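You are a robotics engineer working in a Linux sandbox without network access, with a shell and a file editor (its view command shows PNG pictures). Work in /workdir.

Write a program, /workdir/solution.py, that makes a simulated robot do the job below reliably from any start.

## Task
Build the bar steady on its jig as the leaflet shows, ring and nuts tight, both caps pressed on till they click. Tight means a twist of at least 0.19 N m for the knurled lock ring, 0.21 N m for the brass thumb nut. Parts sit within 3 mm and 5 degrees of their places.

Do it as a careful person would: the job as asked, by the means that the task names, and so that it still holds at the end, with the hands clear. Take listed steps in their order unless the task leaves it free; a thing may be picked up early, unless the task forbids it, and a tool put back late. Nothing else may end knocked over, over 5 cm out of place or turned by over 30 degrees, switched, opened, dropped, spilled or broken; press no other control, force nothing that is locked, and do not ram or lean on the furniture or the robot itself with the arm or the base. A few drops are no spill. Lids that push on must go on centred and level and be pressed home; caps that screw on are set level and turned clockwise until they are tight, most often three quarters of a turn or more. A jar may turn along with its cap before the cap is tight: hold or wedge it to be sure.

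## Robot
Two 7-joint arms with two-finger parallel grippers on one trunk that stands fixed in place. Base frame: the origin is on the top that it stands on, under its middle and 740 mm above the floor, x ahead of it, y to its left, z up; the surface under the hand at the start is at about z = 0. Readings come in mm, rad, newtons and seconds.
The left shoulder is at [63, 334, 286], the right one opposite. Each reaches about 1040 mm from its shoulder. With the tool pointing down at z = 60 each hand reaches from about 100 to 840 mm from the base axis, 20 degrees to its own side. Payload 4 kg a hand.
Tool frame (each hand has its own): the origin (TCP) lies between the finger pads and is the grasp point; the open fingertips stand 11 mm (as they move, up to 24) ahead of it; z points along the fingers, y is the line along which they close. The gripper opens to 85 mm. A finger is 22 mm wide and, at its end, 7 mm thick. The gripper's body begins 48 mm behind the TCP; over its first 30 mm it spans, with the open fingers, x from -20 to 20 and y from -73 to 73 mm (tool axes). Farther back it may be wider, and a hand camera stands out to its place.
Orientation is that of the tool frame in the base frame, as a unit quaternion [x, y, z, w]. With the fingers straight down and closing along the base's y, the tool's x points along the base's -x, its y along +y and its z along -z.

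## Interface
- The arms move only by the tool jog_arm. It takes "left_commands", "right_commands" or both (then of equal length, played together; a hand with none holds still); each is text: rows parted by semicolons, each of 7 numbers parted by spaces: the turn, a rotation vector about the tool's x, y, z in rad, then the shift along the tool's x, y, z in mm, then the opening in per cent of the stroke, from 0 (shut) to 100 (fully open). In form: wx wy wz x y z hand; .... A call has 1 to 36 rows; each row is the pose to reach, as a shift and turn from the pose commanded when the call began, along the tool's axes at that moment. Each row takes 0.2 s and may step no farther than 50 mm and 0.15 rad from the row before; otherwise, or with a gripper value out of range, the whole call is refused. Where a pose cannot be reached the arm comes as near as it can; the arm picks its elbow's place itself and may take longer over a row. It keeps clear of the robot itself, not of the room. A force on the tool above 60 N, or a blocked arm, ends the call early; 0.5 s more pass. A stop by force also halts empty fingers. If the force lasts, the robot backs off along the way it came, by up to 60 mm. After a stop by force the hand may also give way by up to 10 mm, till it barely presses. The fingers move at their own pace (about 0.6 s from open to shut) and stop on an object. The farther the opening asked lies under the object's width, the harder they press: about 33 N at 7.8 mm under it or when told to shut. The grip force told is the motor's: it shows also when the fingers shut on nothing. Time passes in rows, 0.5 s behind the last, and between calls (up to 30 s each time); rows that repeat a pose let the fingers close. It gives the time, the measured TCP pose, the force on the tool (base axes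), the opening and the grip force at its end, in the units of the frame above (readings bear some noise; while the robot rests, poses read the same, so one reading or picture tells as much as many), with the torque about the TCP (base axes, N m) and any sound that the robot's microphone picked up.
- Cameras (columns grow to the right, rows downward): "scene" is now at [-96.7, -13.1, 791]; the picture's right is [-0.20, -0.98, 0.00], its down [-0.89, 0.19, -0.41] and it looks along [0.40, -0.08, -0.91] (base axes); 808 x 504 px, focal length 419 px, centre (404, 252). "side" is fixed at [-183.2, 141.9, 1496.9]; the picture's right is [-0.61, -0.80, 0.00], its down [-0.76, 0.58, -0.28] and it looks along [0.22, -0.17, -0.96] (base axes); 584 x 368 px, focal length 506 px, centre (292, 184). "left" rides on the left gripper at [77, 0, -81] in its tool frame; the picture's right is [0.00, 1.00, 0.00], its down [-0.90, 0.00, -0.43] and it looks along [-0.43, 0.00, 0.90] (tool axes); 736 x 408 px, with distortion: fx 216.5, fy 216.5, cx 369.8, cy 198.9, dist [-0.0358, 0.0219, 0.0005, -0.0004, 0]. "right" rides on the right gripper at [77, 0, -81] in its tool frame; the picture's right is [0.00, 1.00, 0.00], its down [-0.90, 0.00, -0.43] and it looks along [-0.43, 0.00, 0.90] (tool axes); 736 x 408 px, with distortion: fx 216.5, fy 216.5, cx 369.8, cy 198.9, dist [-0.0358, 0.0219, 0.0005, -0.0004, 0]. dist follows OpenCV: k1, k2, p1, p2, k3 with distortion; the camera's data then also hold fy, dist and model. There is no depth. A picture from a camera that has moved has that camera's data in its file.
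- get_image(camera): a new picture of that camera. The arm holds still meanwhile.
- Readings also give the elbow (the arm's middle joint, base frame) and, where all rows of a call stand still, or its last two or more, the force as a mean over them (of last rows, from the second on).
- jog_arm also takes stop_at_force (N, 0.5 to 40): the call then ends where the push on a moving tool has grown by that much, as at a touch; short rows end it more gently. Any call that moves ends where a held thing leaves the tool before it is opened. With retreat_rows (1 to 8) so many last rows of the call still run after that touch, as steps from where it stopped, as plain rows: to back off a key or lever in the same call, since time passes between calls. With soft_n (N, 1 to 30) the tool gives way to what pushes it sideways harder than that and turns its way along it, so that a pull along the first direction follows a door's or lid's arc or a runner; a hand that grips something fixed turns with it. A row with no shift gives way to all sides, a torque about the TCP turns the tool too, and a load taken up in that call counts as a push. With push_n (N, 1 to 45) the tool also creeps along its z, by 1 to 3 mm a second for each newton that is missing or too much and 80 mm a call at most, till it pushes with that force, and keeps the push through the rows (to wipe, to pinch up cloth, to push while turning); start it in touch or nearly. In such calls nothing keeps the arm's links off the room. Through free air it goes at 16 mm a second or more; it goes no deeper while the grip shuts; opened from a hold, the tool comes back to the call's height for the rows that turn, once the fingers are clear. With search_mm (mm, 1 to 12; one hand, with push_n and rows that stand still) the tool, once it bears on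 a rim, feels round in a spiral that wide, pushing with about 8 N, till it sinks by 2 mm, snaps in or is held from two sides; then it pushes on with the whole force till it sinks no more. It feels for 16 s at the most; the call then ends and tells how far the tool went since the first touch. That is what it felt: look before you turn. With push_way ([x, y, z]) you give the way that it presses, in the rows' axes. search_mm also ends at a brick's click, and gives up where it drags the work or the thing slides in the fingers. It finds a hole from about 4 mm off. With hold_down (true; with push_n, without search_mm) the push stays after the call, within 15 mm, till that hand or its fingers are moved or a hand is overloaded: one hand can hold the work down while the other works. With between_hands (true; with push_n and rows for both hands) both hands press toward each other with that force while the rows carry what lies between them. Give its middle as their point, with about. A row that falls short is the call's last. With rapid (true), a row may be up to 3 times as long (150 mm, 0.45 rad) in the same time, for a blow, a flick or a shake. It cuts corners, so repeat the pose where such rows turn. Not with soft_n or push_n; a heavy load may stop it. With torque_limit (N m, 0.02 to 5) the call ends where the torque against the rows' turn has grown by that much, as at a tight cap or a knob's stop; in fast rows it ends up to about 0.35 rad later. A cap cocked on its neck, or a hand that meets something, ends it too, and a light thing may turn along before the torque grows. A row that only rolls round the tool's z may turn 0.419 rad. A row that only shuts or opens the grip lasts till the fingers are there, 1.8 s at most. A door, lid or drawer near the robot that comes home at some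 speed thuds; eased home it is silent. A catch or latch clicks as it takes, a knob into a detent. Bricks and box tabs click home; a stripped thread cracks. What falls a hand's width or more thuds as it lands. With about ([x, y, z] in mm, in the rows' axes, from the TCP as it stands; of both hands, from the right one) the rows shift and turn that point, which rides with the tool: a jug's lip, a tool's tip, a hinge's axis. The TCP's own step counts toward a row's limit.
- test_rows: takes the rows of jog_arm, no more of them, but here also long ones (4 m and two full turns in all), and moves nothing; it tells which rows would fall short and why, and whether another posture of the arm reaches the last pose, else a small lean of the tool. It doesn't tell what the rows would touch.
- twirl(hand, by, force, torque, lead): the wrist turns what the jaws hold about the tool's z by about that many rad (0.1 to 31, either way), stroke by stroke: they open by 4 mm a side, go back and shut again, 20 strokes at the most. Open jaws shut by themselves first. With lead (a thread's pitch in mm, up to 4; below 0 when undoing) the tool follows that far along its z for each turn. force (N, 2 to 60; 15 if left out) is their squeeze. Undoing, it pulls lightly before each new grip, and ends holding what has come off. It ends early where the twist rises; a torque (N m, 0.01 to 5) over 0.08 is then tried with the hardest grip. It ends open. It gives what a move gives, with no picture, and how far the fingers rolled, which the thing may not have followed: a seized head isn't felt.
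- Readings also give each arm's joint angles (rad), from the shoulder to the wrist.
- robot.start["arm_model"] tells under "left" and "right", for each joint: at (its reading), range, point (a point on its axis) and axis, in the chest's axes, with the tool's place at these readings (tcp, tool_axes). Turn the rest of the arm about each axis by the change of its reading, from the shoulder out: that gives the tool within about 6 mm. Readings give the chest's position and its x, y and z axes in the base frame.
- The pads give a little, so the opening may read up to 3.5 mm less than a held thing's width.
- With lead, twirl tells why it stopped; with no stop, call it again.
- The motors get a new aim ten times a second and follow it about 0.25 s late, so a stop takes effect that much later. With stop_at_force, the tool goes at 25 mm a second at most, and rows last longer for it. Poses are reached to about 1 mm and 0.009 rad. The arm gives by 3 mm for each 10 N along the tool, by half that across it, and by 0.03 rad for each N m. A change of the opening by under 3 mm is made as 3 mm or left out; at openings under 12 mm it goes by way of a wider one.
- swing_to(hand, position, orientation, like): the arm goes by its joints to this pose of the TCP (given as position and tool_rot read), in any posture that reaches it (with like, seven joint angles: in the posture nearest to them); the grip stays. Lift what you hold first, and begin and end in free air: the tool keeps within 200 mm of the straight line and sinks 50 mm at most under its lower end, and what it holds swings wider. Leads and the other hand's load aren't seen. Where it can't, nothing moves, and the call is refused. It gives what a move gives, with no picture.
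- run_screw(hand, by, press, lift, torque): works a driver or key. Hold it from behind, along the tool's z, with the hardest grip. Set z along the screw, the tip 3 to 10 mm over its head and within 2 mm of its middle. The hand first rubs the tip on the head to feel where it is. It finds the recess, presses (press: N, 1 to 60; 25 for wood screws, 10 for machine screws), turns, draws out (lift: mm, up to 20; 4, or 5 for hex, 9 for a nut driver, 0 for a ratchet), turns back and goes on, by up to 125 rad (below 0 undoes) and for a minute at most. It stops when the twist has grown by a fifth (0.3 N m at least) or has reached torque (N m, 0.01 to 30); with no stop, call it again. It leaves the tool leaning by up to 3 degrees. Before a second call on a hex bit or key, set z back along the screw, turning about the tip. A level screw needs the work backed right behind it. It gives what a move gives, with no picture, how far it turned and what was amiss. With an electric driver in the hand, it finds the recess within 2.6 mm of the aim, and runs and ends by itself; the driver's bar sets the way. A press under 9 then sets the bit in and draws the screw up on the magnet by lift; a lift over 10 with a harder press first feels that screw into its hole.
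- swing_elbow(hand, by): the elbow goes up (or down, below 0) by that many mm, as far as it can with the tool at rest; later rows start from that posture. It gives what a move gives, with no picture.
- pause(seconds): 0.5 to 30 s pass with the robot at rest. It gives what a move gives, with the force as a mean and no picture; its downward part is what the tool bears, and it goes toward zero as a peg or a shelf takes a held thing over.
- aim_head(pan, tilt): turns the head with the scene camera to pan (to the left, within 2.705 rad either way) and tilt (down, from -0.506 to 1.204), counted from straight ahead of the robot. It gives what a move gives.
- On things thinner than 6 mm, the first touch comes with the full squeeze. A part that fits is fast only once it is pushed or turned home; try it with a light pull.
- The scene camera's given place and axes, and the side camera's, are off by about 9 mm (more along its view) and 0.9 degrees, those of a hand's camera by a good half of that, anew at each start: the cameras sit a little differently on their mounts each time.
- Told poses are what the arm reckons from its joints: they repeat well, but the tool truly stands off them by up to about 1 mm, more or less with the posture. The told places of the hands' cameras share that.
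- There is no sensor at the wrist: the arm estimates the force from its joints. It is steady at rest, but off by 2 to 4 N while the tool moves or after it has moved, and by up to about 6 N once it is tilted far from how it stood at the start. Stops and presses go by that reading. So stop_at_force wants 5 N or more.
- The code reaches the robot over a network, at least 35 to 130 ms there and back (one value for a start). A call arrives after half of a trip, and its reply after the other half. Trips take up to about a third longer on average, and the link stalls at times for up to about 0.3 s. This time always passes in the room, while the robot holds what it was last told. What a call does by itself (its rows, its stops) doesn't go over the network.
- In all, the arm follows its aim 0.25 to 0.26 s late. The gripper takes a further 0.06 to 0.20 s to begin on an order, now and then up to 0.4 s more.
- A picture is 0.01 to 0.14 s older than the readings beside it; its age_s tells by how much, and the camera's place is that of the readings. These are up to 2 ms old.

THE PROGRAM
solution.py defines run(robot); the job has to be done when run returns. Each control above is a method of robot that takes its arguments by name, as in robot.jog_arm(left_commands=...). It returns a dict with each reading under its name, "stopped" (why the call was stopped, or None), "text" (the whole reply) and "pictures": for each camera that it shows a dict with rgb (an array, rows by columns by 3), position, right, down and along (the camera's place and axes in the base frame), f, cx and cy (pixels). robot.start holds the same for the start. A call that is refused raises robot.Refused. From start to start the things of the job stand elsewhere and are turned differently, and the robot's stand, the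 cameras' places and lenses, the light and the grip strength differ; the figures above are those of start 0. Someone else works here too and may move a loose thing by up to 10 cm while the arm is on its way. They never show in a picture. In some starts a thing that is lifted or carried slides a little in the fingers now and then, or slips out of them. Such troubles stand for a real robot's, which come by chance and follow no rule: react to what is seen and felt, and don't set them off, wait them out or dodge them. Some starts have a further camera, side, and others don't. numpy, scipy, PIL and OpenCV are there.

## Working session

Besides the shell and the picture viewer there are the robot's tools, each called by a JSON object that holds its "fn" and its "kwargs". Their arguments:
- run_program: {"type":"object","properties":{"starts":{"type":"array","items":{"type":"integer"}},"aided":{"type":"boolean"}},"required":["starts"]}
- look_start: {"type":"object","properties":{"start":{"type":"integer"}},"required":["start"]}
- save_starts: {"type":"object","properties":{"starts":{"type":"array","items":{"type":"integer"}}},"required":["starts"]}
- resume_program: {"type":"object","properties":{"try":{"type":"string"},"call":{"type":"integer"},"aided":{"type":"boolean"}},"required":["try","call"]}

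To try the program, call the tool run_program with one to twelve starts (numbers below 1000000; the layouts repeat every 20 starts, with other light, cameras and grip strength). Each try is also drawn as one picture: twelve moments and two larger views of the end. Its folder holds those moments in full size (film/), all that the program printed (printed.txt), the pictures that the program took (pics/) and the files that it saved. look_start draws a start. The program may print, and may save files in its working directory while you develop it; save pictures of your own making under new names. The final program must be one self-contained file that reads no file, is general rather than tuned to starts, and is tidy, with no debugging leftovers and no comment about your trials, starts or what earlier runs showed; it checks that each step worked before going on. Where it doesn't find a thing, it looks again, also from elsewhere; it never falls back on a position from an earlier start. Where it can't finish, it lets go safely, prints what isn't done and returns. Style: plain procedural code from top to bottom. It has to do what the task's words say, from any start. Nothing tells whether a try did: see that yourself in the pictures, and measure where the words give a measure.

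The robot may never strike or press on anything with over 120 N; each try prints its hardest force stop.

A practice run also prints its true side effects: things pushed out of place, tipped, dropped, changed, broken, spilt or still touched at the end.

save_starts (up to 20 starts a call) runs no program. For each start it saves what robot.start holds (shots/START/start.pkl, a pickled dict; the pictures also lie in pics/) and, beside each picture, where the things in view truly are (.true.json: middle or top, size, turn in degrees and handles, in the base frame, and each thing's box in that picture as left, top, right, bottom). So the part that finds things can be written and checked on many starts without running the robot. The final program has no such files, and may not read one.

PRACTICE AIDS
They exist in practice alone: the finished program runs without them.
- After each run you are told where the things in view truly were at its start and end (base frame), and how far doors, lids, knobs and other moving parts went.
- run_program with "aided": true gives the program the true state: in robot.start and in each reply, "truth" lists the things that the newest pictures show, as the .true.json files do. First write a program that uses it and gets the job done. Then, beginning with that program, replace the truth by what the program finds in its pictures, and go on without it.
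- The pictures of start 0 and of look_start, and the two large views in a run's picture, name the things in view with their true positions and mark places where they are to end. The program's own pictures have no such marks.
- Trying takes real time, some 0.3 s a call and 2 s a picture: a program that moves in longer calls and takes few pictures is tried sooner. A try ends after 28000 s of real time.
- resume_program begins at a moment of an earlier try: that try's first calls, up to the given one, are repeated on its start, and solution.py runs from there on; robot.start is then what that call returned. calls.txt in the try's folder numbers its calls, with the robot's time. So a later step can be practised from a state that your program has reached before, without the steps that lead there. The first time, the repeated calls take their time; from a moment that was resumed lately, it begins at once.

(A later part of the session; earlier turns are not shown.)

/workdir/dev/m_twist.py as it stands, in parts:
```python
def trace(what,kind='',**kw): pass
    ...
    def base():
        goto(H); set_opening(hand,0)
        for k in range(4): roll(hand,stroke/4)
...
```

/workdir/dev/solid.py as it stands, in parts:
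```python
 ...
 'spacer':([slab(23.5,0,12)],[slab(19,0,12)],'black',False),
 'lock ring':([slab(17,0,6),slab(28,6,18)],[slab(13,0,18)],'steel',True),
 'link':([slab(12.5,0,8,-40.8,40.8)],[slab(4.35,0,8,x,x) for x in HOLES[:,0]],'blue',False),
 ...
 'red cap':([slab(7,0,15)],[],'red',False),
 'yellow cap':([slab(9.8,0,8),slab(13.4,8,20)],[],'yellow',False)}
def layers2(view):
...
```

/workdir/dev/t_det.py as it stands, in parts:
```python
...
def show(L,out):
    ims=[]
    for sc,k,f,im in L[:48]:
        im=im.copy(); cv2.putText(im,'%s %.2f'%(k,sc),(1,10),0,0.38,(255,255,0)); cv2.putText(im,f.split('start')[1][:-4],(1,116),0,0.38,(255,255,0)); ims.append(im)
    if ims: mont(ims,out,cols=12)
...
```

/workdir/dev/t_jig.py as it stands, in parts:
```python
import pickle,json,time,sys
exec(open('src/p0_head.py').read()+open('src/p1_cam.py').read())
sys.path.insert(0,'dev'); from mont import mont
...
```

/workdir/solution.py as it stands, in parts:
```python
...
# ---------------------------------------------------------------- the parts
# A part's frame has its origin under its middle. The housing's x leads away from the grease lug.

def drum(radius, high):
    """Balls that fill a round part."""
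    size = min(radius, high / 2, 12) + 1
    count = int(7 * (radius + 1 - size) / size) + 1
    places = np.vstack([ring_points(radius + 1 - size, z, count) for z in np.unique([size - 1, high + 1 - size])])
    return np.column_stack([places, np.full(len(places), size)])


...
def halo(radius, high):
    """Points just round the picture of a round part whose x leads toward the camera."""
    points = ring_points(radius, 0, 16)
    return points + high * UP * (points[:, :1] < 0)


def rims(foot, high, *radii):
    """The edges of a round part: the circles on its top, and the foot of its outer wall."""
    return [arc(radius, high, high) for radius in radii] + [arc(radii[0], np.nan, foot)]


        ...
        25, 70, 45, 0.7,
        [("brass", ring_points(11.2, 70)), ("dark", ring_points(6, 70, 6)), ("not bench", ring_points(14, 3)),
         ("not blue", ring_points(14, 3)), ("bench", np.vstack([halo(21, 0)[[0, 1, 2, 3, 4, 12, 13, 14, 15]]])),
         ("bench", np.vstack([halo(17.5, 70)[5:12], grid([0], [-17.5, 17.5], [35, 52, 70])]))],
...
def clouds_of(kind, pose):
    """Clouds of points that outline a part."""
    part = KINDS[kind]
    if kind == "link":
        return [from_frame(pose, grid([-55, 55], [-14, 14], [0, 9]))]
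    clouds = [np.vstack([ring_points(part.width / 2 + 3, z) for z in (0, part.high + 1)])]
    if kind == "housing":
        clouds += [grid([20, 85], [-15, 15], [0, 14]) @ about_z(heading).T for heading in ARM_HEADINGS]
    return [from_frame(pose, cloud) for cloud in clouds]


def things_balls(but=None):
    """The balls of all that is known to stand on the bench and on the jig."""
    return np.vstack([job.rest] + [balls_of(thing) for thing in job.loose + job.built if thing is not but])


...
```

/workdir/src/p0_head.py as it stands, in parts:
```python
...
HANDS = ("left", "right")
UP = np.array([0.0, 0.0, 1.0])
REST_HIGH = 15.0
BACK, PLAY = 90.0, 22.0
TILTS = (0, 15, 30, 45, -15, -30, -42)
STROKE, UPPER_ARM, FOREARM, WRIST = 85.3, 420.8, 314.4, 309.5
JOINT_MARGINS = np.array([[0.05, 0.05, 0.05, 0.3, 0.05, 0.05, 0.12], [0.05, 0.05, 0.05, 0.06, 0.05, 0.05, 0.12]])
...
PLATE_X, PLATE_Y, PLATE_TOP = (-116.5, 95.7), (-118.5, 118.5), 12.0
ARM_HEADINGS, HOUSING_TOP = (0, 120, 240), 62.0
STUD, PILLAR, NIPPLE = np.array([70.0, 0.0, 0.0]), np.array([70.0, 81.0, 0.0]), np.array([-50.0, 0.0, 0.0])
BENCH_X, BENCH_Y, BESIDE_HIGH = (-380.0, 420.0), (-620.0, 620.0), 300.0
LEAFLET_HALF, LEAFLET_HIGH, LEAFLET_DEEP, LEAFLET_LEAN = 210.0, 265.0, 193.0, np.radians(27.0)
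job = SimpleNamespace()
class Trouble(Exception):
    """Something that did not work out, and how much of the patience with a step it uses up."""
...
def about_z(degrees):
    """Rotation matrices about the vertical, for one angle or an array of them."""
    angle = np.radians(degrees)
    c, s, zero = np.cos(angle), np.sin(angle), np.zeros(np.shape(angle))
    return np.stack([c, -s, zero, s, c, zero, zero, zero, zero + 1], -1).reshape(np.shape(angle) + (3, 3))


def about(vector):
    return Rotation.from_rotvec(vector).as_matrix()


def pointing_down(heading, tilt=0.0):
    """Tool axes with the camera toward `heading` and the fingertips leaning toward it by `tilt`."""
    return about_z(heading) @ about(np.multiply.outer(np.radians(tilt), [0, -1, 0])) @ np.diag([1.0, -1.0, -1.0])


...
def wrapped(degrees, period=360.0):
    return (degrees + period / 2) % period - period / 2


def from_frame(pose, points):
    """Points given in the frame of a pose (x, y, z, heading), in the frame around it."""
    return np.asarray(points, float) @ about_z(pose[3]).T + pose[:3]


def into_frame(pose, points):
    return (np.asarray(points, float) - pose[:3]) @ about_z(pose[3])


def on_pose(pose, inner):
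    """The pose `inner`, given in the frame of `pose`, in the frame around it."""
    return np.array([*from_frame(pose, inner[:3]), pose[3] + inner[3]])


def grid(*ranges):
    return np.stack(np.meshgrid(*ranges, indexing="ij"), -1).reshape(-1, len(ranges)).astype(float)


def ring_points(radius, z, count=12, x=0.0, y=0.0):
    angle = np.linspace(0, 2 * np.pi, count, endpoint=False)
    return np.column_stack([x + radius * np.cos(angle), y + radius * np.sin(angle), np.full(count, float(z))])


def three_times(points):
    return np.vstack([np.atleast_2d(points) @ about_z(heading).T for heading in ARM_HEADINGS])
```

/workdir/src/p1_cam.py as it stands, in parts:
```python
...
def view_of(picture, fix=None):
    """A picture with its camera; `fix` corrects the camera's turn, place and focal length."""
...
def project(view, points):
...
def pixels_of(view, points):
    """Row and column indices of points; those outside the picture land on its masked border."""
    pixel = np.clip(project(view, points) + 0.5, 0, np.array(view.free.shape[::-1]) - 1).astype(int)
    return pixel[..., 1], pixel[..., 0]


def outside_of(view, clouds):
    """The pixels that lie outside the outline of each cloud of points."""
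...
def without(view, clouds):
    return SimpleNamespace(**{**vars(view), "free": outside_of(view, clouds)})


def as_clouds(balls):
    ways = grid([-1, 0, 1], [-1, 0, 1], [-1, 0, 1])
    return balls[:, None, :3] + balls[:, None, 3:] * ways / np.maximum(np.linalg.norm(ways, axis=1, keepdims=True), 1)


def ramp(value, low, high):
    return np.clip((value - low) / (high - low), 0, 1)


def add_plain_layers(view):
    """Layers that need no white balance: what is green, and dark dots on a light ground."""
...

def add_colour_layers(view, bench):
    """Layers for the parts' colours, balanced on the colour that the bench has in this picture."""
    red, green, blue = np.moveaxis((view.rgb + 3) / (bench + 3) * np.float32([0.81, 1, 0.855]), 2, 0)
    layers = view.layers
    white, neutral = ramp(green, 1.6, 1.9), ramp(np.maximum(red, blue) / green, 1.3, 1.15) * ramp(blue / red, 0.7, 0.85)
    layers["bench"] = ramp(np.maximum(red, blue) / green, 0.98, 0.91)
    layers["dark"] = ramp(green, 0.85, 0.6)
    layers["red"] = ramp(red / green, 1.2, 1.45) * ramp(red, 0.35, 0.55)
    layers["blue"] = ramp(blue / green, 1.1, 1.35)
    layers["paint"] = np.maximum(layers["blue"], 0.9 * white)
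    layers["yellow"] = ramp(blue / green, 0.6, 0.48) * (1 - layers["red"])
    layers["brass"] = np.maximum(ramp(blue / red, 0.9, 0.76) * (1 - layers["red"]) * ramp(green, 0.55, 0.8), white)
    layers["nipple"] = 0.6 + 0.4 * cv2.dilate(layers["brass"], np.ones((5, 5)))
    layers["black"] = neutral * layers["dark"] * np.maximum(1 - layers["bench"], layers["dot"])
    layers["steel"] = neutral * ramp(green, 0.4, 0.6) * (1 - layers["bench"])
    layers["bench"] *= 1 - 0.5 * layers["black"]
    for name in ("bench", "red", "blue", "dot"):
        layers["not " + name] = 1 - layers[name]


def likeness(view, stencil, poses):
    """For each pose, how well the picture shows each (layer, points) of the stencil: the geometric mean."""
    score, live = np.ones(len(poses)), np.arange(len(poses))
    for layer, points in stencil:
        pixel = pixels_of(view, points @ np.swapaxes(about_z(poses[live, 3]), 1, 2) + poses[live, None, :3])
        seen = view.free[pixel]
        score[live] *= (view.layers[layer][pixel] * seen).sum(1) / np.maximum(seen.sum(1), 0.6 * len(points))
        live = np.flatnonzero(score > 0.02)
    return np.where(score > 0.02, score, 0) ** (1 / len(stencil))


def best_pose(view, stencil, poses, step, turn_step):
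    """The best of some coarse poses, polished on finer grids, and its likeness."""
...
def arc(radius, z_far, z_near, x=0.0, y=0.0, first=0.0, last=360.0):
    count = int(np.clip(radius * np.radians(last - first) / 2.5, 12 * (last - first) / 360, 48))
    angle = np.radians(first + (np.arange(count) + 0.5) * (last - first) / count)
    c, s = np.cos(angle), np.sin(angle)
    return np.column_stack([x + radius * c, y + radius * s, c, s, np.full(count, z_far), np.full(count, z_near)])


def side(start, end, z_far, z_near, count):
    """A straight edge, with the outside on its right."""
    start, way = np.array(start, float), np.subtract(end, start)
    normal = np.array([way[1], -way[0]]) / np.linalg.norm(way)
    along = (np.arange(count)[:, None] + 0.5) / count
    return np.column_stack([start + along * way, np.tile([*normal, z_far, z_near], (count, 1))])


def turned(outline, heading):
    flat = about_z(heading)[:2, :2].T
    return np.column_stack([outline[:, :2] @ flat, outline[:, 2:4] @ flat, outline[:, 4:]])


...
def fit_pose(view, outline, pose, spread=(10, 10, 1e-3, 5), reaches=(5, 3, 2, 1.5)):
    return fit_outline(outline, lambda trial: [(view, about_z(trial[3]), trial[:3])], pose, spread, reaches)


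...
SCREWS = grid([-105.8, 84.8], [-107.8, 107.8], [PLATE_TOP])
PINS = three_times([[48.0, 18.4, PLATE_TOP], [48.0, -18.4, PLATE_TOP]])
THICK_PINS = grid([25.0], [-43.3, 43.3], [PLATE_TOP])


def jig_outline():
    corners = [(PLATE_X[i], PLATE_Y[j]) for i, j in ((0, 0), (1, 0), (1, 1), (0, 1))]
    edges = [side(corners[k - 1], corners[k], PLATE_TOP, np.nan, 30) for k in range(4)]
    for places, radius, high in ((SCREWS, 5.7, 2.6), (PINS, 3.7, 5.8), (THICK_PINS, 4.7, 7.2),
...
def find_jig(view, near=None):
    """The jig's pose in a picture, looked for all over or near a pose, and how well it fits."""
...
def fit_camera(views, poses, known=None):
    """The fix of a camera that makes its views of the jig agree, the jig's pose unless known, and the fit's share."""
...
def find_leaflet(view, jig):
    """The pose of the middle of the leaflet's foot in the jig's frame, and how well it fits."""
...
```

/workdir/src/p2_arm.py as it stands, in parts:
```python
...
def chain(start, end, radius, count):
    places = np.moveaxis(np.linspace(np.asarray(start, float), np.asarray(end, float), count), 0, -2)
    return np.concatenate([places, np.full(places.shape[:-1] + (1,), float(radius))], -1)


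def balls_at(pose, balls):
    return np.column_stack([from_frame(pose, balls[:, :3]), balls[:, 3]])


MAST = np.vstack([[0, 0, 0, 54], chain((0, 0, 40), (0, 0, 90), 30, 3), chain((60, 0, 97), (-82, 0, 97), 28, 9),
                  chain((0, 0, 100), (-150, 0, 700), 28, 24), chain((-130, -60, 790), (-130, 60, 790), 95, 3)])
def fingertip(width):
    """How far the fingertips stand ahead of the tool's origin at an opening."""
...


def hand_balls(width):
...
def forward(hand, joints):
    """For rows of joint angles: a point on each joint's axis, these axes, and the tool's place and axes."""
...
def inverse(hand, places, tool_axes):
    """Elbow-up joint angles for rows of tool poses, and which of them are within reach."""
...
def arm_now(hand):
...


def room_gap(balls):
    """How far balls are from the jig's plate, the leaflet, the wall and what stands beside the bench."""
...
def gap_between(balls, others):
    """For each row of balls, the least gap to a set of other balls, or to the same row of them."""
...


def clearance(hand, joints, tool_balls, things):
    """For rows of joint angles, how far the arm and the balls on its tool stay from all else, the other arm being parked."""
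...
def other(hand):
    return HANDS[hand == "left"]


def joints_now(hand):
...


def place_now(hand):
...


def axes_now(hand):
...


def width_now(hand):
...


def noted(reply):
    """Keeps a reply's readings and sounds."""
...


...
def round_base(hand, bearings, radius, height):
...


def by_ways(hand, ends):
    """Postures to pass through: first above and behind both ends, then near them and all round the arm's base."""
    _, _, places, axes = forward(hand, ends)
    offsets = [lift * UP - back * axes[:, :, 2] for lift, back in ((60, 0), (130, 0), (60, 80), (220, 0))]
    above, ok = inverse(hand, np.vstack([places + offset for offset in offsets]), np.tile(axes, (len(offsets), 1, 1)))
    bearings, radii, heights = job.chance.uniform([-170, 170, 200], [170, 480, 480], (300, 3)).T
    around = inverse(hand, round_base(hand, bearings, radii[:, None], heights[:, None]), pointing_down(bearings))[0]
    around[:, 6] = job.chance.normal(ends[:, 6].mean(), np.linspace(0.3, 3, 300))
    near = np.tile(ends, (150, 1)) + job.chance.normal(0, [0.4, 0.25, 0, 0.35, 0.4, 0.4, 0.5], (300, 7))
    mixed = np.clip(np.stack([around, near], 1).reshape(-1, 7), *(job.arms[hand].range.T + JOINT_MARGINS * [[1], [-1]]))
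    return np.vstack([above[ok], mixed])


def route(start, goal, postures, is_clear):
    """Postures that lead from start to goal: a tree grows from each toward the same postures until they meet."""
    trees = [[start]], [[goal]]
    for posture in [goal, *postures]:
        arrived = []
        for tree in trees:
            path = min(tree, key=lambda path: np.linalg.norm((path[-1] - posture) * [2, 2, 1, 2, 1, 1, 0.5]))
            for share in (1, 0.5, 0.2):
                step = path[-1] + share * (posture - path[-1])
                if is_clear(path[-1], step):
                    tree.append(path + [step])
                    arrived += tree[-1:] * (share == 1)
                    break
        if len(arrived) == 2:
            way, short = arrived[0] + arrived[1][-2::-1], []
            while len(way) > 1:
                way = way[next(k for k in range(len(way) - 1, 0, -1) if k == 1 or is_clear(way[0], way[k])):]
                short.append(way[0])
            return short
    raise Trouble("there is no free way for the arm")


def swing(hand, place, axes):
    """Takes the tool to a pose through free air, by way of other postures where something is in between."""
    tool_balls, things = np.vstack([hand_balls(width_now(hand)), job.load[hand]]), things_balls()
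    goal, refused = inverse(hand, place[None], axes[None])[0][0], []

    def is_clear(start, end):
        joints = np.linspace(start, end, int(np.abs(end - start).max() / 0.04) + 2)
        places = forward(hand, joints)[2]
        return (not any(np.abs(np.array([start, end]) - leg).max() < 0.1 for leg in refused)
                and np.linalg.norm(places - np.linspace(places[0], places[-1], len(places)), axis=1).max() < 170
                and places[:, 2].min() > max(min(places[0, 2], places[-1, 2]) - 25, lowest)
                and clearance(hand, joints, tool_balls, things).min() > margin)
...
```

View /workdir/tmp/a.png

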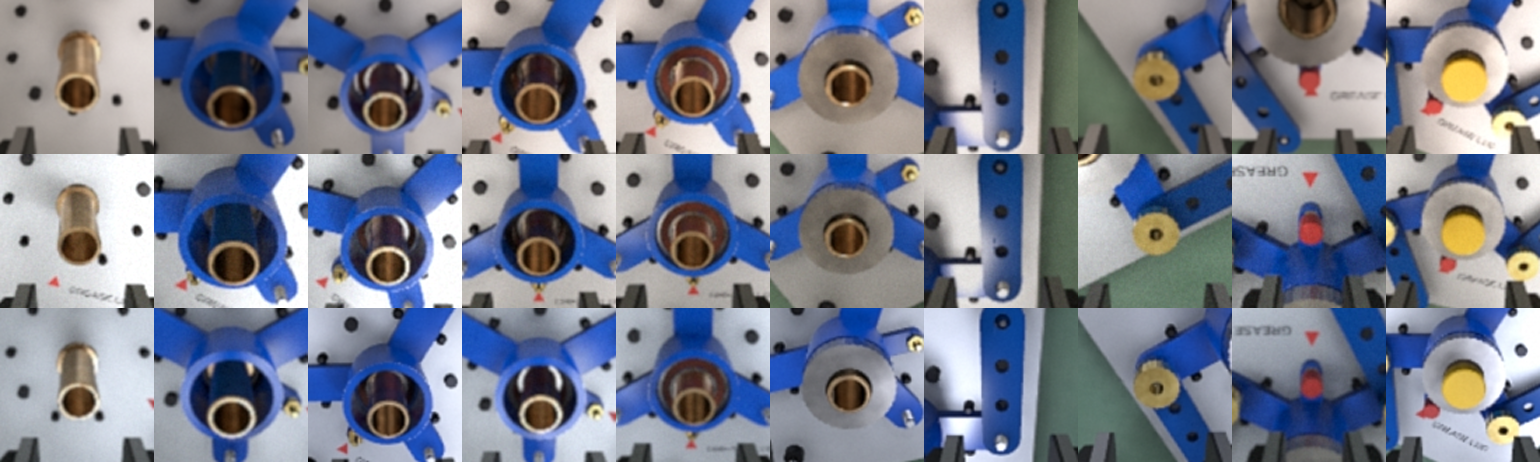

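```bash
cd /workdir; cp -r src src_old20; cat > src/p3_parts.py <<'E'
# ---------------------------------------------------------------- the parts
# A part's frame has its origin under its middle. The housing's x leads away from the grease lug.

def drum(radius, high):
    """Balls that fill a round part."""
    size = min(radius, high / 2, 12) + 1
    count = int(7 * (radius + 1 - size) / size) + 1
    places = np.vstack([ring_points(radius + 1 - size, z, count) for z in np.unique([size - 1, high + 1 - size])])
    return np.column_stack([places, np.full(len(places), size)])


def slab(radius, foot, top, start=0.0, end=0.0, heading=0.0):
    """The lower and the upper rim of a drum, or of a bar whose round ends lie at x = start and x = end."""
    rim = ring_points(radius, 0, 20) @ about_z(9).T
    rim[:, 0] += np.where(rim[:, 0] > 0, end, start)
    return (rim + [[foot * UP], [top * UP]]) @ about_z(heading).T


def halo(radius, high):
    """Points just round the picture of a round part whose x leads toward the camera."""
    points = ring_points(radius, 0, 16)
    return points + high * UP * (points[:, :1] < 0)


def rims(foot, high, *radii):
    """The edges of a round part: the circles on its top, and the foot of its outer wall."""
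    return [arc(radius, high, high) for radius in radii] + [arc(radii[0], np.nan, foot)]


def kind_of_part(width, high, hold, colour, finish, body, stencil, outline, share,
                 holes=(), balls=None, period=0, boss=0, either_way=False):
    """`hold` is the fingertips' height on the part and `share` how much of its outline shows as edges. `period` is
    the turn after which it looks the same (0: any), `boss` the height of its narrower lower end."""
    return SimpleNamespace(
        width=width, high=high, hold=hold, colour=colour, finish=np.array(finish), body=np.array(body),
        holes=np.reshape(holes, (-1, 2, 20, 3)), stencil=stencil, outline=np.vstack(outline), share=share,
        balls=drum(width / 2, high) if balls is None else balls, period=period, boss=boss, either_way=either_way,
        size=np.linalg.norm(np.array(body) - high / 2 * UP, axis=-1).max())


# How much a pixel counts with and without the part's colour, on its wall, its face and the wall of its hole.
PLAIN = [(1, -0.7), (1, -1), (1, -0.3)]
SHINY = [(0.6, -0.2), (1, -0.8), (0.3, 0)]
SEALED = [(0, 0), (1, -1), (0, 0)]

HOLES = grid([-40.6, -13.5, 13.5, 40.6], [0], [8])
ARM_EDGES = np.vstack([side((34, -13), (68, -13), 10, 10, 8), side((68, 13), (34, 13), 10, 10, 8),
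                       arc(13, 10, 10, 70, 0, -90, 90)])
KINDS = {
    "sleeve": kind_of_part(
        width=25, high=70, hold=45, colour="bronze", finish=SHINY,
        body=[slab(16, 0, 4), slab(12.5, 4, 70)], holes=[slab(10, 0, 70)], balls=chain((0, 0, 10), (0, 0, 60), 15, 5),
        stencil=[("brass", ring_points(11.2, 70)), ("dark", ring_points(6, 70, 6)), ("not bench", ring_points(14, 3)),
                 ("not blue", ring_points(14, 3)), ("bench", np.delete(halo(21, 0), range(5, 12), 0)),
                 ("bench", np.vstack([halo(17.5, 70)[5:12], grid([0], [-17.5, 17.5], [35, 52, 70])]))],
        outline=[arc(12.5, 70, 70), arc(10, 70, 70), arc(16, np.nan, 1.5)], share=0.7),
    "housing": kind_of_part(
        width=58.5, high=50, hold=28, colour="paint", finish=PLAIN, period=360,
        body=[*[slab(13, 0, 10, 0, 70, turn) for turn in ARM_HEADINGS], slab(7.5, 0, 10, -50), slab(29.3, 0, 50)],
        balls=np.vstack([drum(29.3, 50), [-48, 0, 5, 13],
                         *[chain(arm / 2, arm, 14, 4) for arm in three_times(STUD + 2 * UP)]]),
        stencil=[("paint", ring_points(26.5, 50)), ("blue", ring_points(26.5, 30)),
                 ("not bench", three_times(grid([45, 60, 75], [-7, 7], [10]))),
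                 ("bench", three_times(grid([58, 72], [-24, 24], [5]))),
                 ("not bench", np.array([[-42, 0, 10], [-50, 0, 16]])),
                 ("bench", three_times(grid([-45, -55], [0], [10]))[2:]), ("nipple", grid([-50], [0], [14, 20]))],
        outline=[arc(29.3, 50, 50), arc(23.7, 50, 50), *[turned(ARM_EDGES, turn) for turn in ARM_HEADINGS]],
        share=0.75),
    "bearing": kind_of_part(
        width=47, high=12, hold=5, colour="red", finish=SEALED, either_way=True,
        body=[slab(20.8, 0, 12)], holes=[slab(15.2, 0, 12)],
        stencil=[("red", ring_points(18, 12)), ("not red", ring_points(7, 12, 6)), ("bench", halo(29, 12))],
        outline=rims(0, 12, 23.5, 20.8, 15.2, 12.6), share=0.85),
    "spacer": kind_of_part(
        width=47, high=12, hold=5, colour="black", finish=PLAIN, either_way=True,
        body=[slab(23.5, 0, 12)], holes=[slab(19, 0, 12)],
        stencil=[("black", ring_points(21.2, 12)), ("bench", grid([0, 6], [-6, 6], [12])), ("bench", halo(28.5, 12))],
        outline=rims(0, 12, 23.5, 19) + [arc(23.5, 12, 0), arc(19, 0, 12)], share=0.6),
    "lock ring": kind_of_part(
        width=56, high=18, hold=4, colour="grey", finish=SHINY, boss=6,
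        body=[slab(17, 0, 6), slab(28, 6, 18)], holes=[slab(13, 0, 18)],
        stencil=[("steel", ring_points(24, 18)), ("steel", ring_points(17, 18)), ("bench", halo(33, 18))],
        outline=rims(6, 18, 28, 13), share=0.85),
    "link": kind_of_part(
        width=25, high=8, hold=0.5, colour="paint", finish=PLAIN, period=180, either_way=True,
        body=[slab(12.5, 0, 8, -40.8, 40.8)], holes=[slab(4.35, 0, 8, x, x) for x in HOLES[:, 0]],
        balls=grid(np.linspace(-47, 47, 11), [-6.5, 6.5], [1.5], [6.5]),
        stencil=[("paint", grid([-27, 0, 27], [0], [8])), ("paint", grid([-45, -20, 20, 45], [-8.5, 8.5], [8])),
                 ("dot", HOLES), ("not blue", grid([-40, -20, 0, 20, 40], [-20, 20], [4])),
                 ("not blue", grid([-62, 62], [-5, 5], [4]))],
        outline=[side((-40, -12.5), (40, -12.5), 8, 8, 14), side((40, 12.5), (-40, 12.5), 8, 8, 14),
                 arc(12.5, 8, 8, 40.8, 0, -90, 90), arc(12.5, 8, 8, -40.8, 0, 90, 270),
                 *[arc(4.35, 8, 8, x) for x in HOLES[:, 0]]], share=0.9),
    "nut": kind_of_part(
        width=28, high=16, hold=3, colour="bronze", finish=SHINY, boss=5,
        body=[slab(8.5, 0, 5), slab(14, 5, 16)], holes=[slab(4.2, 0, 16)],
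        stencil=[("brass", ring_points(9.5, 16)), ("dot", ring_points(1, 16, 4)), ("bench", halo(19, 16))],
        outline=rims(5, 16, 14, 4.2), share=0.8),
    "red cap": kind_of_part(
        width=14, high=15, hold=5, colour="red", finish=PLAIN, body=[slab(7, 0, 15)],
        stencil=[("red", ring_points(3.5, 15, 6)), ("red", ring_points(3.5, 7, 6)), ("bench", halo(12, 15))],
        outline=rims(0, 15, 7), share=0.75),
    "yellow cap": kind_of_part(
        width=27, high=20, hold=10, colour="bronze", finish=PLAIN, boss=8, body=[slab(9.8, 0, 8), slab(13.4, 8, 20)],
        stencil=[("yellow", ring_points(9.5, 20)), ("not dot", ring_points(1, 20, 4)), ("bench", halo(18.5, 20))],
        outline=rims(8, 20, 13.4), share=0.75),
}


def thing_at(kind, pose, lean=0.0, doubt=0.0, stray=False):
    """A part in the room. Its top has tipped toward its heading by `lean`; a stray one lies as it fell."""
    return SimpleNamespace(kind=kind, pose=np.array(pose, float), lean=lean, doubt=doubt, stray=stray)


def axes_of(thing):
    return about_z(thing.pose[3]) @ about([0, np.radians(thing.lean), 0])


def points_of(thing, points):
    return points @ axes_of(thing).T + thing.pose[:3]


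def balls_of(thing):
    balls = KINDS[thing.kind].balls
    return np.column_stack([points_of(thing, balls[:, :3]), balls[:, 3]])


def waist_of(thing):
    """The middle of the part's widest piece."""
    return points_of(thing, (KINDS[thing.kind].boss + KINDS[thing.kind].high) / 2 * UP)


def foot_of(thing):
    return points_of(thing, KINDS[thing.kind].body)[..., 2].min()


def apart(place, second):
    """The level distance between two places or poses."""
    return np.linalg.norm(place[..., :2] - second[..., :2], axis=-1)


def clouds_of(thing):
    """Clouds of points that outline a part."""
    part = KINDS[thing.kind]
    if thing.kind == "link":
        return [points_of(thing, grid([-55, 55], [-14, 14], [0, 9]))]
    clouds = [np.vstack([ring_points(part.width / 2 + 3, z) for z in (0, part.high + 1)])]
    if thing.kind == "housing":
        clouds += [grid([20, 85], [-15, 15], [0, 14]) @ about_z(heading).T for heading in ARM_HEADINGS]
    return [points_of(thing, cloud) for cloud in clouds]


def all_clouds(things):
    return [cloud for thing in things for cloud in clouds_of(thing)]


def things_balls(but=None):
    """The balls of all that is known to stand on the bench and on the jig."""
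    things = [balls_of(thing) for thing in job.loose + job.built if thing is not but]
    return np.vstack([job.rest, balls_at(job.jig, JIG_BALLS), *things])


def overlap(thing, second):
    return gap_between(balls_of(thing), balls_of(second)) < 0


def forget(thing):
    job.loose = [old for old in job.loose if old is not thing]


# ---------------------------------------------------------------- fitting parts to pictures

PATCH = 110


def evidence_in(view, kind):
    """For each pixel, how far it speaks for and against a part being there. Glare and what may hide it say little."""
    colour = view.layers[KINDS[kind].colour]
    against = (1 - colour) * (1 - 0.7 * view.layers["white"]) * (1 - 0.6 * view.layers["built"])
    return np.dstack([colour, against]).astype(np.float32) * (view.free & view.clear)[..., None]


def patch_of(view, kind, middle, radius):
    """The evidence for a part in a square of the picture round a place."""
    centre = project(view, middle)
    scale = PATCH / 2 / np.abs(project(view, as_clouds(np.array([[*middle, radius]]))[0]) - centre).max()
    warp = np.column_stack([scale * np.eye(2), PATCH / 2 - scale * centre])
    evidence = cv2.warpAffine(evidence_in(view, kind), warp, (PATCH, PATCH)).reshape(-1, 2)
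    return SimpleNamespace(view=view, scale=scale, offset=warp[:, 2], evidence=evidence)


def silhouettes(patch, kind, origins, axes):
    """Drawings of a part in some attitudes: 1 on its wall, 2 on its face, 3 on the wall of a hole."""
    part = KINDS[kind]
    points = np.einsum("nij,prkj->nprki", axes, np.concatenate([part.body, part.holes])) + origins[:, None, None, None]
    pixels = np.clip(16 * (project(patch.view, points) * patch.scale + patch.offset), -2e4, 2e4).astype(np.int32)
    from_above = ((patch.view.place - origins) * axes[:, :, 2]).sum(1) > part.high / 2
    drawings = np.zeros((len(origins), PATCH, PATCH), np.uint8)
    for drawing, slabs, near in zip(drawings, pixels, from_above.astype(int)):
        for piece in slabs[:len(part.body)][::2 * near - 1]:
            cv2.fillConvexPoly(drawing, cv2.convexHull(piece.reshape(-1, 2)), 1, shift=4)
            cv2.fillConvexPoly(drawing, piece[near], 2, shift=4)
        for hole in slabs[len(part.body):]:
            cv2.fillConvexPoly(drawing, hole[near], 3, shift=4)
            area, through = cv2.intersectConvexConvex(*np.float32(hole))
            if area > 0:
                cv2.fillConvexPoly(drawing, np.int32(through), 0, shift=4)
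    return drawings.reshape(len(origins), -1)


def cover(patches, kind, origins, axes):
    """How well a part in each of some attitudes accounts for its colour in the patches: 1 at best."""
    score = np.zeros(len(origins))
    for patch in patches:
        drawings = silhouettes(patch, kind, origins, axes)
        for label, weights in enumerate(KINDS[kind].finish, 1):
            score += (drawings == label).astype(np.float32) @ (patch.evidence @ np.float32(weights))
    return score / (1 + sum(patch.evidence[:, 0].sum() for patch in patches))


def climb(score, spread, rounds=8):
    """The values within about `spread` of zero that score best, and their score: each round varies the best so far."""
    spread = np.array(spread, float)
    values = job.chance.uniform(-1, 1, (80, len(spread))) * spread * (np.arange(80) > 0)[:, None]
    scores = score(values)
    for k in range(1, rounds + 1):
        best = np.argsort(-scores)[:8]
        varied = np.repeat(values[best], 5, 0) + job.chance.normal(0, 0.5, (40, len(spread))) * spread * 0.02 ** (k / rounds)
        values, scores = np.vstack([values[best], varied]), np.concatenate([scores[best], score(varied)])
    return values[np.argsort(-scores)[:4]].mean(0), scores.max()


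def fit_part(view, kind, pose, reach=7):
    """An upright part fitted near a pose, by its silhouette and then by its edges, and the share of those that show."""
    part = KINDS[kind]
    patch = patch_of(view, kind, pose[:3] + part.high / 2 * UP, part.size + reach + 2)
    (x, y, turn), _ = climb(lambda tries: cover([patch], kind, pose[:3] + tries * [1, 1, 0], about_z(pose[3] + tries[:, 2])),
                            (reach, reach, 8 * bool(part.period)))
    return fit_pose(view, part.outline, pose + [x, y, 0, turn], (2, 2, 1e-3, 0.3 if part.period else 1e-3), (2, 1.5, 1.5))


def on_level(view, kind, pose, level):
    """The pose on another level in which a part's top shows at the same place in the picture."""
    sight = pose[:3] + KINDS[kind].high * UP - view.place
    return pose + [*sight * (level - pose[2]) / sight[2], 0]


def find_parts(view, spots):
    """The upright parts that a picture shows on some spots of the bench, the likeliest first."""
    found, kept = [], []
    toward = np.degrees(np.arctan2(*(view.place - spots)[:, 1::-1].T))
    for kind, part in KINDS.items():
        levels = (REST_HIGH, 0.0) if kind == "link" else (0.0,)
        poses = np.column_stack([spots + np.mean(levels) * UP, toward])
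        if part.period:
            sample = [("paint", np.array([8 * UP]))] if kind == "link" else part.stencil[:1]
            poses = poses[likeness(view, sample, poses) > 0.5]
            poses = (poses[:, None] + grid([0], [0], [0], np.arange(0, part.period, 7.5))).reshape(-1, 4)
        scores = likeness(view, part.stencil, poses)
        for _ in range(5):
            if not len(scores) or scores.max() < 0.65:
                break
            pose, score = best_pose(view, part.stencil, poses[[scores.argmax()]], 3, 7.5 * bool(part.period))
            if score > 0.84:
                fits = [fit_part(view, kind, on_level(view, kind, pose, level)) for level in levels]
                fitted, share = max(fits, key=lambda fit: fit[1])
                found.append(thing_at(kind, fitted, doubt=4 * (1 - score) + 2 * max(part.share - share, 0)))
            scores[apart(poses, pose) < 30] = 0
    for thing in sorted(found, key=lambda thing: thing.doubt):
        if thing.doubt < 0.7 and not any(overlap(thing, better) for better in kept):
            kept.append(thing)
    return kept


def level_at(places):
    """The height of the bench or the jig's plate under some places."""
    x, y, _ = np.moveaxis(into_frame(job.jig, places), -1, 0)
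    return PLATE_TOP * ((x > PLATE_X[0]) & (x < PLATE_X[1]) & (np.abs(y) < PLATE_Y[1]))


def carve(views, kind, near):
    """The place near another where the most room shows in a part's colour from all views."""
    steps = np.arange(-60, 61, 4)
    cells = grid(near[0] + steps, near[1] + steps, np.arange(2, 111, 4))
    coloured = np.ones(len(cells))
    for view in views:
        pro, con = evidence_in(view, kind)[pixels_of(view, cells)].T
        coloured *= pro + 0.3 * (1 - pro - con)
    coloured *= ramp(apart(cells, near), 150, 0) * ramp(cells[:, 2], 300, 0)
    amount = ndimage.gaussian_filter(coloured.reshape(len(steps), len(steps), -1), KINDS[kind].size / 5, mode="constant")
    core = (np.linalg.norm(cells - cells[amount.argmax()], axis=1) < KINDS[kind].size + 6) * (coloured ** 2 + 1e-9)
    return core @ cells / core.sum()


def fit_anyhow(views, kind, near, toward=None):
    """A part in the attitude that suits some views best, and how well. Its top may be known to lean `toward` a side."""
    part, middle = KINDS[kind], carve(views, kind, near)
    patches = [patch_of(view, kind, middle, part.size + 12) for view in views]

    def score(middles, axes):
        origins = middles - part.high / 2 * axes[:, :, 2]
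        above = origins[:, 2] + (axes[:, 2] @ part.body.reshape(-1, 3).T).min(1) - level_at(middles)
        merit = cover(patches, kind, origins, axes) - 0.02 * np.maximum(-above, 0) - 0.004 * np.clip(above, 0, 8)
        return merit if toward is None else merit + 0.1 * np.minimum(axes[:, :, 2] @ toward, 0)

    def refined(middle, axes, shift, turn):
        values, merit = climb(lambda tries: score(middle + tries[:, :3], about(tries[:, 3:]) @ axes),
                              [shift] * 3 + [turn] * 3, 12)
        return merit, middle + values[:3], about(values[3:]) @ axes

    if part.period:
        starts = about_z(np.arange(0, part.period, 15))
    else:
        headings, leans = np.vstack([grid([0], [0, 180]), grid(np.arange(0, 360, 30), [45, 90, 135])]).T
        starts = about_z(headings) @ about(np.multiply.outer(np.radians(leans), [0, 1, 0]))
    starts = starts[np.argsort(-score(np.tile(middle, (len(starts), 1)), starts))[:4]]
    _, middle, axes = max((refined(middle, axes, 9, 0.4) for axes in starts), key=lambda fit: fit[0])
    twins = [about_z(turn) for turn in ARM_HEADINGS] if kind == "housing" else [np.eye(3), np.diag([1, -1, -1])]
    merit, middle, axes = max((refined(middle, axes @ twin, 4, 0.2) for twin in twins), key=lambda fit: fit[0])
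    return as_thing(kind, middle, axes), merit


def as_thing(kind, middle, axes):
    """A stray part from its middle and its axes; one that is nearly upright or upside down is taken to be so."""
    part = KINDS[kind]
    if part.either_way and axes[2, 2] < 0:
        axes = axes * [1, -1, -1]
    if part.period:
        way = axes[:, 0] * (-1 if kind == "link" and axes[2, 0] > 0 else 1)
        lean = np.degrees(np.arcsin(-way[2])) * (kind == "link")
    else:
        way, lean = axes[:, 2], np.degrees(np.arccos(np.clip(axes[2, 2], -1, 1)))
    lean = 0.0 if lean < (4 if kind == "link" else 12) else 180.0 if lean > 160 else lean
    thing = thing_at(kind, [*middle, np.degrees(np.arctan2(way[1], way[0]))], lean, stray=True)
    thing.pose[:3] -= part.high / 2 * axes_of(thing)[:, 2]
    above = foot_of(thing) - level_at(middle)
    thing.pose[2] -= above * (above < 3)
    return thing


# ---------------------------------------------------------------- holds

def holds_on(hand, thing, things, headings=None, tilts=(0,), play=PLAY):
    """The ways in which a hand can come to a part and hold it across its axis, the easiest first.

    Tilted fingers are set a little aside, so that they reach far down the part while their lower corner stays clear.
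    """
    part, waist = KINDS[thing.kind], waist_of(thing)
    if headings is None:
        headings = thing.pose[3] + np.arange(0, 360, 180 if thing.kind == "link" or 0 < thing.lean < 180 else 15)
    headings, tilts = grid(headings, tilts).T
    axes, slant = pointing_down(headings, tilts), np.sin(np.radians(tilts))[:, None]
    floor = foot_of(thing) - 5 * (thing.kind == "link" and thing.pose[2] > PLATE_TOP + 1)
    height = np.maximum(waist[2] - 7 if thing.lean else thing.pose[2] + part.hold,
                        floor + 1.5 + (11 - 7 * np.abs(slant)) * np.abs(slant))
    places = waist * [1, 1, 0] + height * UP + 7 * slant * axes[:, :, 0] - fingertip(part.width) * axes[:, :, 2]
    joints, ok = inverse(hand, np.vstack([places, places - BACK * axes[:, :, 2]]), np.vstack([axes, axes]))
    near, far = np.split(joints, 2)
    ok = np.all(np.split(ok, 2), 0) & (np.abs(near - far).max(1) < 1.0)
    holds = []
    for k in np.flatnonzero(ok):
        gap = clearance(hand, np.linspace(near[k], far[k], 6), hand_balls(part.width + play), things).min()
        tried = sum(hand == by and np.linalg.norm(places[k] - place) < 30 and np.abs(axes[k] - turn).max() < 0.5
                    for by, place, turn in job.failed)
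        cost = (abs(tilts[k]) / 10 + (tilts[k] < 0) + 4 * ramp(gap, 20, 0) + 2 * ramp(abs(near[k, 5]), 0.25, 0.05)
                + 0.2 * abs(near[k, 6] - joints_now(hand)[6]) + 2 * ramp(abs(near[k, 6]), 2.4, 3)
                + 3 * ramp(abs(near[k, 0]), 1.6, 2.4) + 8 * tried)
        if gap > 0:
            holds.append(SimpleNamespace(hand=hand, place=places[k], axes=axes[k], heading=headings[k], tilt=tilts[k],
                                         play=play, roll=near[k, 6], cost=cost))
    return sorted(holds, key=lambda hold: hold.cost)


def righting(hold, thing):
    """How a change of the tool's tilt can bring a held part nearest to upright in a way in which it rests.

    Returns the tilt at which to set it down, the lean that it then has, and its heading from the tool's.
    """
    turn = wrapped(thing.pose[3] - hold.heading) if thing.lean < 180 else 180.0 * (hold.tilt >= 0)
    for lean in (0, 90, 180):
        tilt = hold.tilt + (thing.lean - lean) * (1 if abs(turn) < 90 else -1)
        if TILT_RANGE[0] - 10 <= tilt <= TILT_RANGE[1] + 10:
            return np.clip(tilt, *TILT_RANGE), lean, turn


E
cat > src/p5_look.py <<'E'
# ---------------------------------------------------------------- looking

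BENCH = np.stack(np.meshgrid(np.arange(*BENCH_X, 4), np.arange(*BENCH_Y, 4), 0, indexing="ij"), -1)[:, :, 0]


def roomy(hand, places, axes, margin):
    """Which of some tool poses the hand can take with room to spare."""
    joints, ok = inverse(hand, places, axes)
    return ok & (clearance(hand, joints, hand_balls(STROKE), things_balls()) > margin)


def parking_place(hand):
    """A folded pose on an arm's own side, as far from the jig and the other arm as the room allows."""
    bearings = np.arange(-165, 166, 15)
    places, axes = round_base(hand, bearings, 250, 400), pointing_down(bearings)
    sectors = ndimage.label(roomy(hand, places, axes, 30))[0]
    if not sectors.any():
        raise Trouble(f"there is no room to put the {hand} arm away")
    bearing = np.degrees(joints_now(hand)[0]) * job.arms[hand].axes[0, 2]
    near = sectors[np.where(sectors > 0, np.abs(bearings - bearing), np.inf).argmin()]
    away = sum(np.linalg.norm(places - place, axis=1) for place in (job.jig[:3], job.arms[other(hand)].points[0]))
    best = np.where(sectors == near, away, 0).argmax()
    return places[best], axes[best]


def park(hand):
    if not job.parked[hand]:
        job.parking[hand] = job.parking.get(hand) or parking_place(hand)
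        swing(hand, *job.parking[hand])
        job.parked[hand], job.idle[hand] = True, arm_now(hand)


def go(hand, place, axes):
    """Brings a hand to a pose, with the other arm out of its way."""
    park(other(hand))
    job.parked[hand] = False
    swing(hand, place, axes)


def own_hand(hand):
    """Clouds of points that outline the fingers and the palm of a hand."""
    half, tip = width_now(hand) / 2, fingertip(width_now(hand))
    finger = np.vstack([grid([-12, 12], [half - 1, half + 9], [tip + 1, tip - 38]),
                        grid([-14, 14], [half + 18], [tip - 38])])
    knuckle = np.vstack([grid([-15, 15], [half - 1, half + 18], [tip - 34]),
                         grid([-20, 20], [0, 0.46 * half + 52], [-52])])
    clouds = [finger, knuckle, finger * [1, -1, 1], knuckle * [1, -1, 1], grid([-22, 22], [-45, 45], [-42, -52])]
    return [cloud @ axes_now(hand).T + place_now(hand) for cloud in clouds]


def picture(camera):
    view = view_of(job.robot.get_image(camera=camera)["pictures"][camera], job.fix[camera])
    add_plain_layers(view)
    return without(view, own_hand(camera)) if camera in HANDS else view


def bench_spots():
    return from_frame(job.jig, BENCH.reshape(-1, 3))


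def in_colour(view):
    """Adds to a view its colour layers, where the robot and the leaflet leave it clear, where the bench lies open,
    and which spots of the bench it shows."""
    leaflet = np.vstack([grid(np.linspace(z * np.tan(LEAFLET_LEAN), LEAFLET_DEEP, 6),
                              np.linspace(-LEAFLET_HALF, LEAFLET_HALF, 9), [z]) for z in np.linspace(0, LEAFLET_HIGH, 6)])
    bodies = np.vstack([MAST[:-5]] + [arm_now(hand)[:23] for hand in HANDS]) - [0, 0, 0, 6]
    view.clear = outside_of(view, [from_frame(on_pose(job.jig, job.leaflet), leaflet), *as_clouds(bodies)])
    plate = ~outside_of(view, [from_frame(job.jig, grid(PLATE_X, PLATE_Y, [0, PLATE_TOP]))]) & view.free
    view.layers["built"] = ~outside_of(view, all_clouds(job.built))
    view.open = view.clear & ~plate & ~view.layers["built"]
    view.range = min(2.7 * view.f, max(1.6 * view.place[2], 260))
    pixel = pixels_of(view, bench_spots() + 8 * UP)
    view.shown = view.open[pixel] & (np.linalg.norm(bench_spots() - view.place, axis=1) < view.range)
    green = view.shown & (view.layers["green"][pixel] > 0.5)
    add_colour_layers(view, np.median(view.rgb[pixel][green] if green.sum() > 50 else view.rgb.reshape(-1, 3), 0),
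                      plate & view.clear & ~view.layers["built"])
    return view


def look(camera):
    """Takes a picture, and brings what is known of the bench and its loose parts up to date with it."""
    view = in_colour(picture(camera))
    shown = view.shown.reshape(BENCH.shape[:2])
    taken = shown & (view.layers["not bench"][pixels_of(view, bench_spots() + 8 * UP)] > 0.45).reshape(shown.shape)
    view.found = find_parts(view, bench_spots()[(shown & ndimage.maximum_filter(taken, 11)).ravel()])

    def is_outdated(thing):
        in_view = (view.open[pixels_of(view, as_clouds(balls_of(thing)).reshape(-1, 3))].all()
                   and np.linalg.norm(thing.pose[:3] - view.place) < 0.9 * view.range)
        return in_view or any(overlap(thing, new) or (new.kind == thing.kind and apart(new.pose, thing.pose) < 35)
                              for new in view.found)

    job.loose = view.found + [thing for thing in job.loose if not is_outdated(thing)]
    job.bare[shown], job.unseen[ndimage.minimum_filter(shown, 9)] = ~taken[shown], False
    return view


def outlooks(hand, target, count, tilts, distances, margin):
    """Tool poses, as unlike each other as can be, from which a hand's camera sees a place."""
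    headings, tilts, distances = grid(np.arange(0, 360, 30), tilts, distances).T
    axes = pointing_down(headings, tilts)
    places = target - 25 * axes[:, :, 0] - distances[:, None] * axes[:, :, 2]
    rolls = inverse(hand, places, axes)[0][:, 6]
    ok = np.flatnonzero(roomy(hand, places, axes, margin) & (np.abs(rolls) < 2.6))
    traits = np.column_stack([axes[:, :2, 1], tilts / 50, distances / 130])
    chosen = list(ok[:1])
    while len(chosen) < min(count, len(ok)):
        chosen.append(ok[np.linalg.norm(traits[ok, None] - traits[chosen], axis=2).min(1).argmax()])
    return [(hand, places[k], axes[k]) for k in sorted(chosen, key=lambda k: rolls[k])]


def outlooks_on(target, count):
    """Close outlooks on a place from several sides, for the hand that gets the widest round of them."""
    def merit(poses):
        sides = np.array([axes[:, 1] for _, _, axes in poses])
        return sides.var(0).sum() + 0.15 * (not job.parked[poses[0][0]]) if poses else -1

    for tilts, distances in (([-25, -5], [75]), ([-25, -5, 20, 40], [75, 140])):
        poses = max((outlooks(hand, target, count, tilts, distances, 20) for hand in HANDS), key=merit)
        if len(poses) == count:
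            break
    return poses


def unexplained(view, kind):
    """A view without the known things that might be taken for a part."""
    alike = [thing for thing in job.built if KINDS[thing.kind].colour == KINDS[kind].colour and thing.kind != "bearing"]
    marks = as_clouds(balls_at(job.jig, JIG_MARKS[KINDS[kind].colour]))
    return without(view, [*all_clouds(job.loose + alike), *marks])


def suspects_in(view, kind, near):
    """The places, the nearest first, where a picture shows about as much of a part's colour as the part has."""
    spots, size = bench_spots(), KINDS[kind].size
    spots[:, 2] = level_at(spots) + 8
    coloured = evidence_in(unexplained(view, kind), kind)[pixels_of(view, spots)][:, 0] > 0.5
    coloured &= np.linalg.norm(spots - view.place, axis=1) < 1.3 * view.range
    blobs = ndimage.label(ndimage.maximum_filter(coloured.reshape(BENCH.shape[:2]), 3))[0].ravel() * coloured
    areas = 16 * np.bincount(blobs) / size ** 2
    places = [spots[blobs == k].mean(0) for k in np.flatnonzero((areas > 0.25) & (areas < 8)) if k]
    return sorted(places, key=lambda place: apart(place, near))


def examine(kind, place, toward=None):
    """Looks at a place from several sides. Returns the part that lies there, however it lies, or None."""
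    views = []
    for hand, tool_place, axes in outlooks_on(place, 3):
        with suppress(Trouble):
            go(hand, tool_place, axes)
            views.append(unexplained(in_colour(picture(hand)), kind))
    thing, merit = fit_anyhow(views, kind, place, toward) if views else (None, 0)
    trace("examine", kind, near=place, pose=thing.pose if thing else 0, lean=thing.lean if thing else 0, merit=merit)
    return thing if merit > 0.3 else None


def next_part(camera, kind, known, near):
    """Looks for one more part of a kind than those at the places `known`; one that was dropped may lie anyhow."""
    view = look(camera)
    for thing in sorted(view.found, key=lambda thing: apart(thing.pose, near)):
        if thing.kind == kind and all(apart(thing.pose, place) > 20 for place in known):
            return thing
    for place in suspects_in(view, kind, near)[:3] if kind in job.dropped else []:
        if all(apart(place, old) > 25 for old in job.examined):
            job.examined.append(place)
            thing = examine(kind, place)
            if thing:
                job.loose.append(thing)
                return thing


def look_from_above(kind, known, near):
    """Looks the bench over with the scene camera, both arms being out of the way."""
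    found = []
    for pan in (-1.0, 1.0, 0.0):
        for hand in HANDS:
            park(hand)
        noted(job.robot.aim_head(pan=pan, tilt=1.15))
        found.append(next_part("scene", kind, known, near))
        if found[-1] and kind in job.dropped:
            break
    return next(filter(None, found), None)


def look_round(kind, place):
    """Looks for a part that was lost at a place: first from close by, then from above."""
    known, job.examined = [thing.pose for thing in job.loose if thing.kind == kind], []
    for hand, tool_place, axes in outlooks_on(place * [1, 1, 0] + 70 * UP, 2):
        with suppress(Trouble):
            go(hand, tool_place, axes)
            thing = next_part(hand, kind, known, place)
            if thing:
                return thing
    return look_from_above(kind, known, place)


def look_for(kind):
    """Looks from above, and then with the hands wherever the bench has not been seen, till a part of a kind shows."""
    job.unseen, job.examined = np.ones(BENCH.shape[:2], bool), []
    look_from_above(kind, [], job.jig)
    bearings, radii, turns = grid(np.arange(-160, 161, 20), [210, 330, 450, 570], [0, 180]).T
    axes, poses, spots = pointing_down(bearings + turns), [], bench_spots()
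    for hand in HANDS:
        places = round_base(hand, bearings, radii[:, None], 230)
        poses += [(hand, places[k], axes[k]) for k in np.flatnonzero(roomy(hand, places, axes, 30))]
    in_sight = np.array([(np.abs((spots - place) @ turn[:, :2] - [30, 0]) < [130, 230]).all(1) for _, place, turn in poses])
    likely = ramp(apart(spots, job.jig), 700, 300) * (room_gap(np.pad(spots + 40 * UP, ((0, 0), (0, 1)))) > 10)
    for _ in range(18):
        if any(thing.kind == kind for thing in job.loose):
            return
        best = (in_sight @ (likely * (job.unseen.ravel() + 0.03))).argmax()
        likely[in_sight[best]] *= 0.4
        with suppress(Trouble):
            go(*poses[best])
            next_part(poses[best][0], kind, [], poses[best][1])
    job.dropped.add(kind)
    raise Trouble(f"no {kind} is to be seen", 5)


def find_workplace():
    """Finds the jig and the leaflet with the scene camera."""
    for pan in (None, 0.0, 0.5, -0.5, 1.0, -1.0):
        if pan is not None:
            noted(job.robot.aim_head(pan=pan, tilt=1.1))
        view = picture("scene")
        jig, score = find_jig(view)
        if score > 0.6:
            job.leaflet, job.jig = find_leaflet(view, jig)[0], jig * [1, 1, 0, 1]
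            return
    raise Trouble("the jig is not to be seen")


def calibrate():
    """Measures on the jig how each camera sits on its mount, and where the jig stands."""
    fits = []
    for hand in HANDS:
        park(other(hand))
        views, poses = [], []
        for _, place, axes in outlooks(hand, job.jig[:3], 5, [-20, 0, 20], [130, 210], 35):
            with suppress(Trouble):
                go(hand, place, axes)
                view = picture(hand)
                pose, score = find_jig(view, job.jig)
                if score > 0.5:
                    views.append(view)
                    poses.append(pose)
        if views:
            job.fix[hand], pose, share = fit_camera(views, poses)
            fits.append((len(views) * share, pose))
    if not fits:
        raise Trouble("neither hand's camera gets to see the jig")
    job.jig = max(fits, key=lambda fit: fit[0])[1]
    for hand in HANDS:
        park(hand)
    view = picture("scene")
    pose, score = find_jig(view, job.jig)
    if score > 0.6:
        job.fix["scene"] = fit_camera([view], [pose], job.jig)[0]


E
python3 - <<'E'
import re
p='src/p1_cam.py'; s=open(p).read()
a=s.index('def add_colour_layers'); b=s.index('def likeness')
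s=s[:a]+'''def add_colour_layers(view, bench, plate):
    """Layers for the parts' colours, balanced on the colour that the bench has in this picture.

    Over the open bench, glare counts as paint or metal. The pixels of the bare `plate` tell how light it is.
    """
    red, green, blue = np.moveaxis((view.rgb + 3) / (bench + 3) * np.float32([0.81, 1, 0.855]), 2, 0)
    layers, white = view.layers, ramp(green, 1.6, 1.9)
    neutral = ramp(np.maximum(red, blue) / green, 1.3, 1.15) * ramp(blue / red, 0.7, 0.85)
    greenish = ramp(np.maximum(red, blue) / green, 0.98, 0.91)
    layers["white"], layers["dark"] = white, ramp(green, 0.85, 0.6)
    layers["red"] = ramp(red / green, 1.2, 1.45) * ramp(red, 0.35, 0.55)
    layers["blue"] = ramp(blue / green, 1.1, 1.35)
    layers["paint"] = np.maximum(layers["blue"], 0.9 * white * view.open)
    layers["yellow"] = ramp(blue / green, 0.6, 0.48) * (1 - layers["red"])
    golden = ramp(blue / red, 0.9, 0.76) * (1 - layers["red"])
    layers["bronze"] = np.maximum(golden * ramp(green, 0.45, 0.7), white * view.open)
    layers["brass"] = np.maximum(golden * ramp(green, 0.55, 0.8), white)
    layers["nipple"] = 0.6 + 0.4 * cv2.dilate(layers["brass"], np.ones((5, 5)))
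    layers["black"] = neutral * layers["dark"] * np.maximum(1 - greenish, layers["dot"])
    steel = neutral * ramp(green, 0.4, 0.6) * (1 - greenish)
    layers["grey"] = steel * np.where(plate, ramp(green / np.median(green[plate]), 0.85, 0.7), 1) if plate.any() else steel
    layers["steel"] = np.where(view.open, steel, 0.2)
    layers["bench"] = greenish * (1 - 0.5 * layers["black"])
    for name in ("bench", "red", "blue", "dot"):
        layers["not " + name] = 1 - layers[name]
    layers["bench"][~view.open] = 0.75
    layers["brass"][~view.open] *= 0.8


'''+s[b:]
s=s.replace('''THICK_PINS = grid([25.0], [-43.3, 43.3], [PLATE_TOP])
''','''THICK_PINS = grid([25.0], [-43.3, 43.3], [PLATE_TOP])
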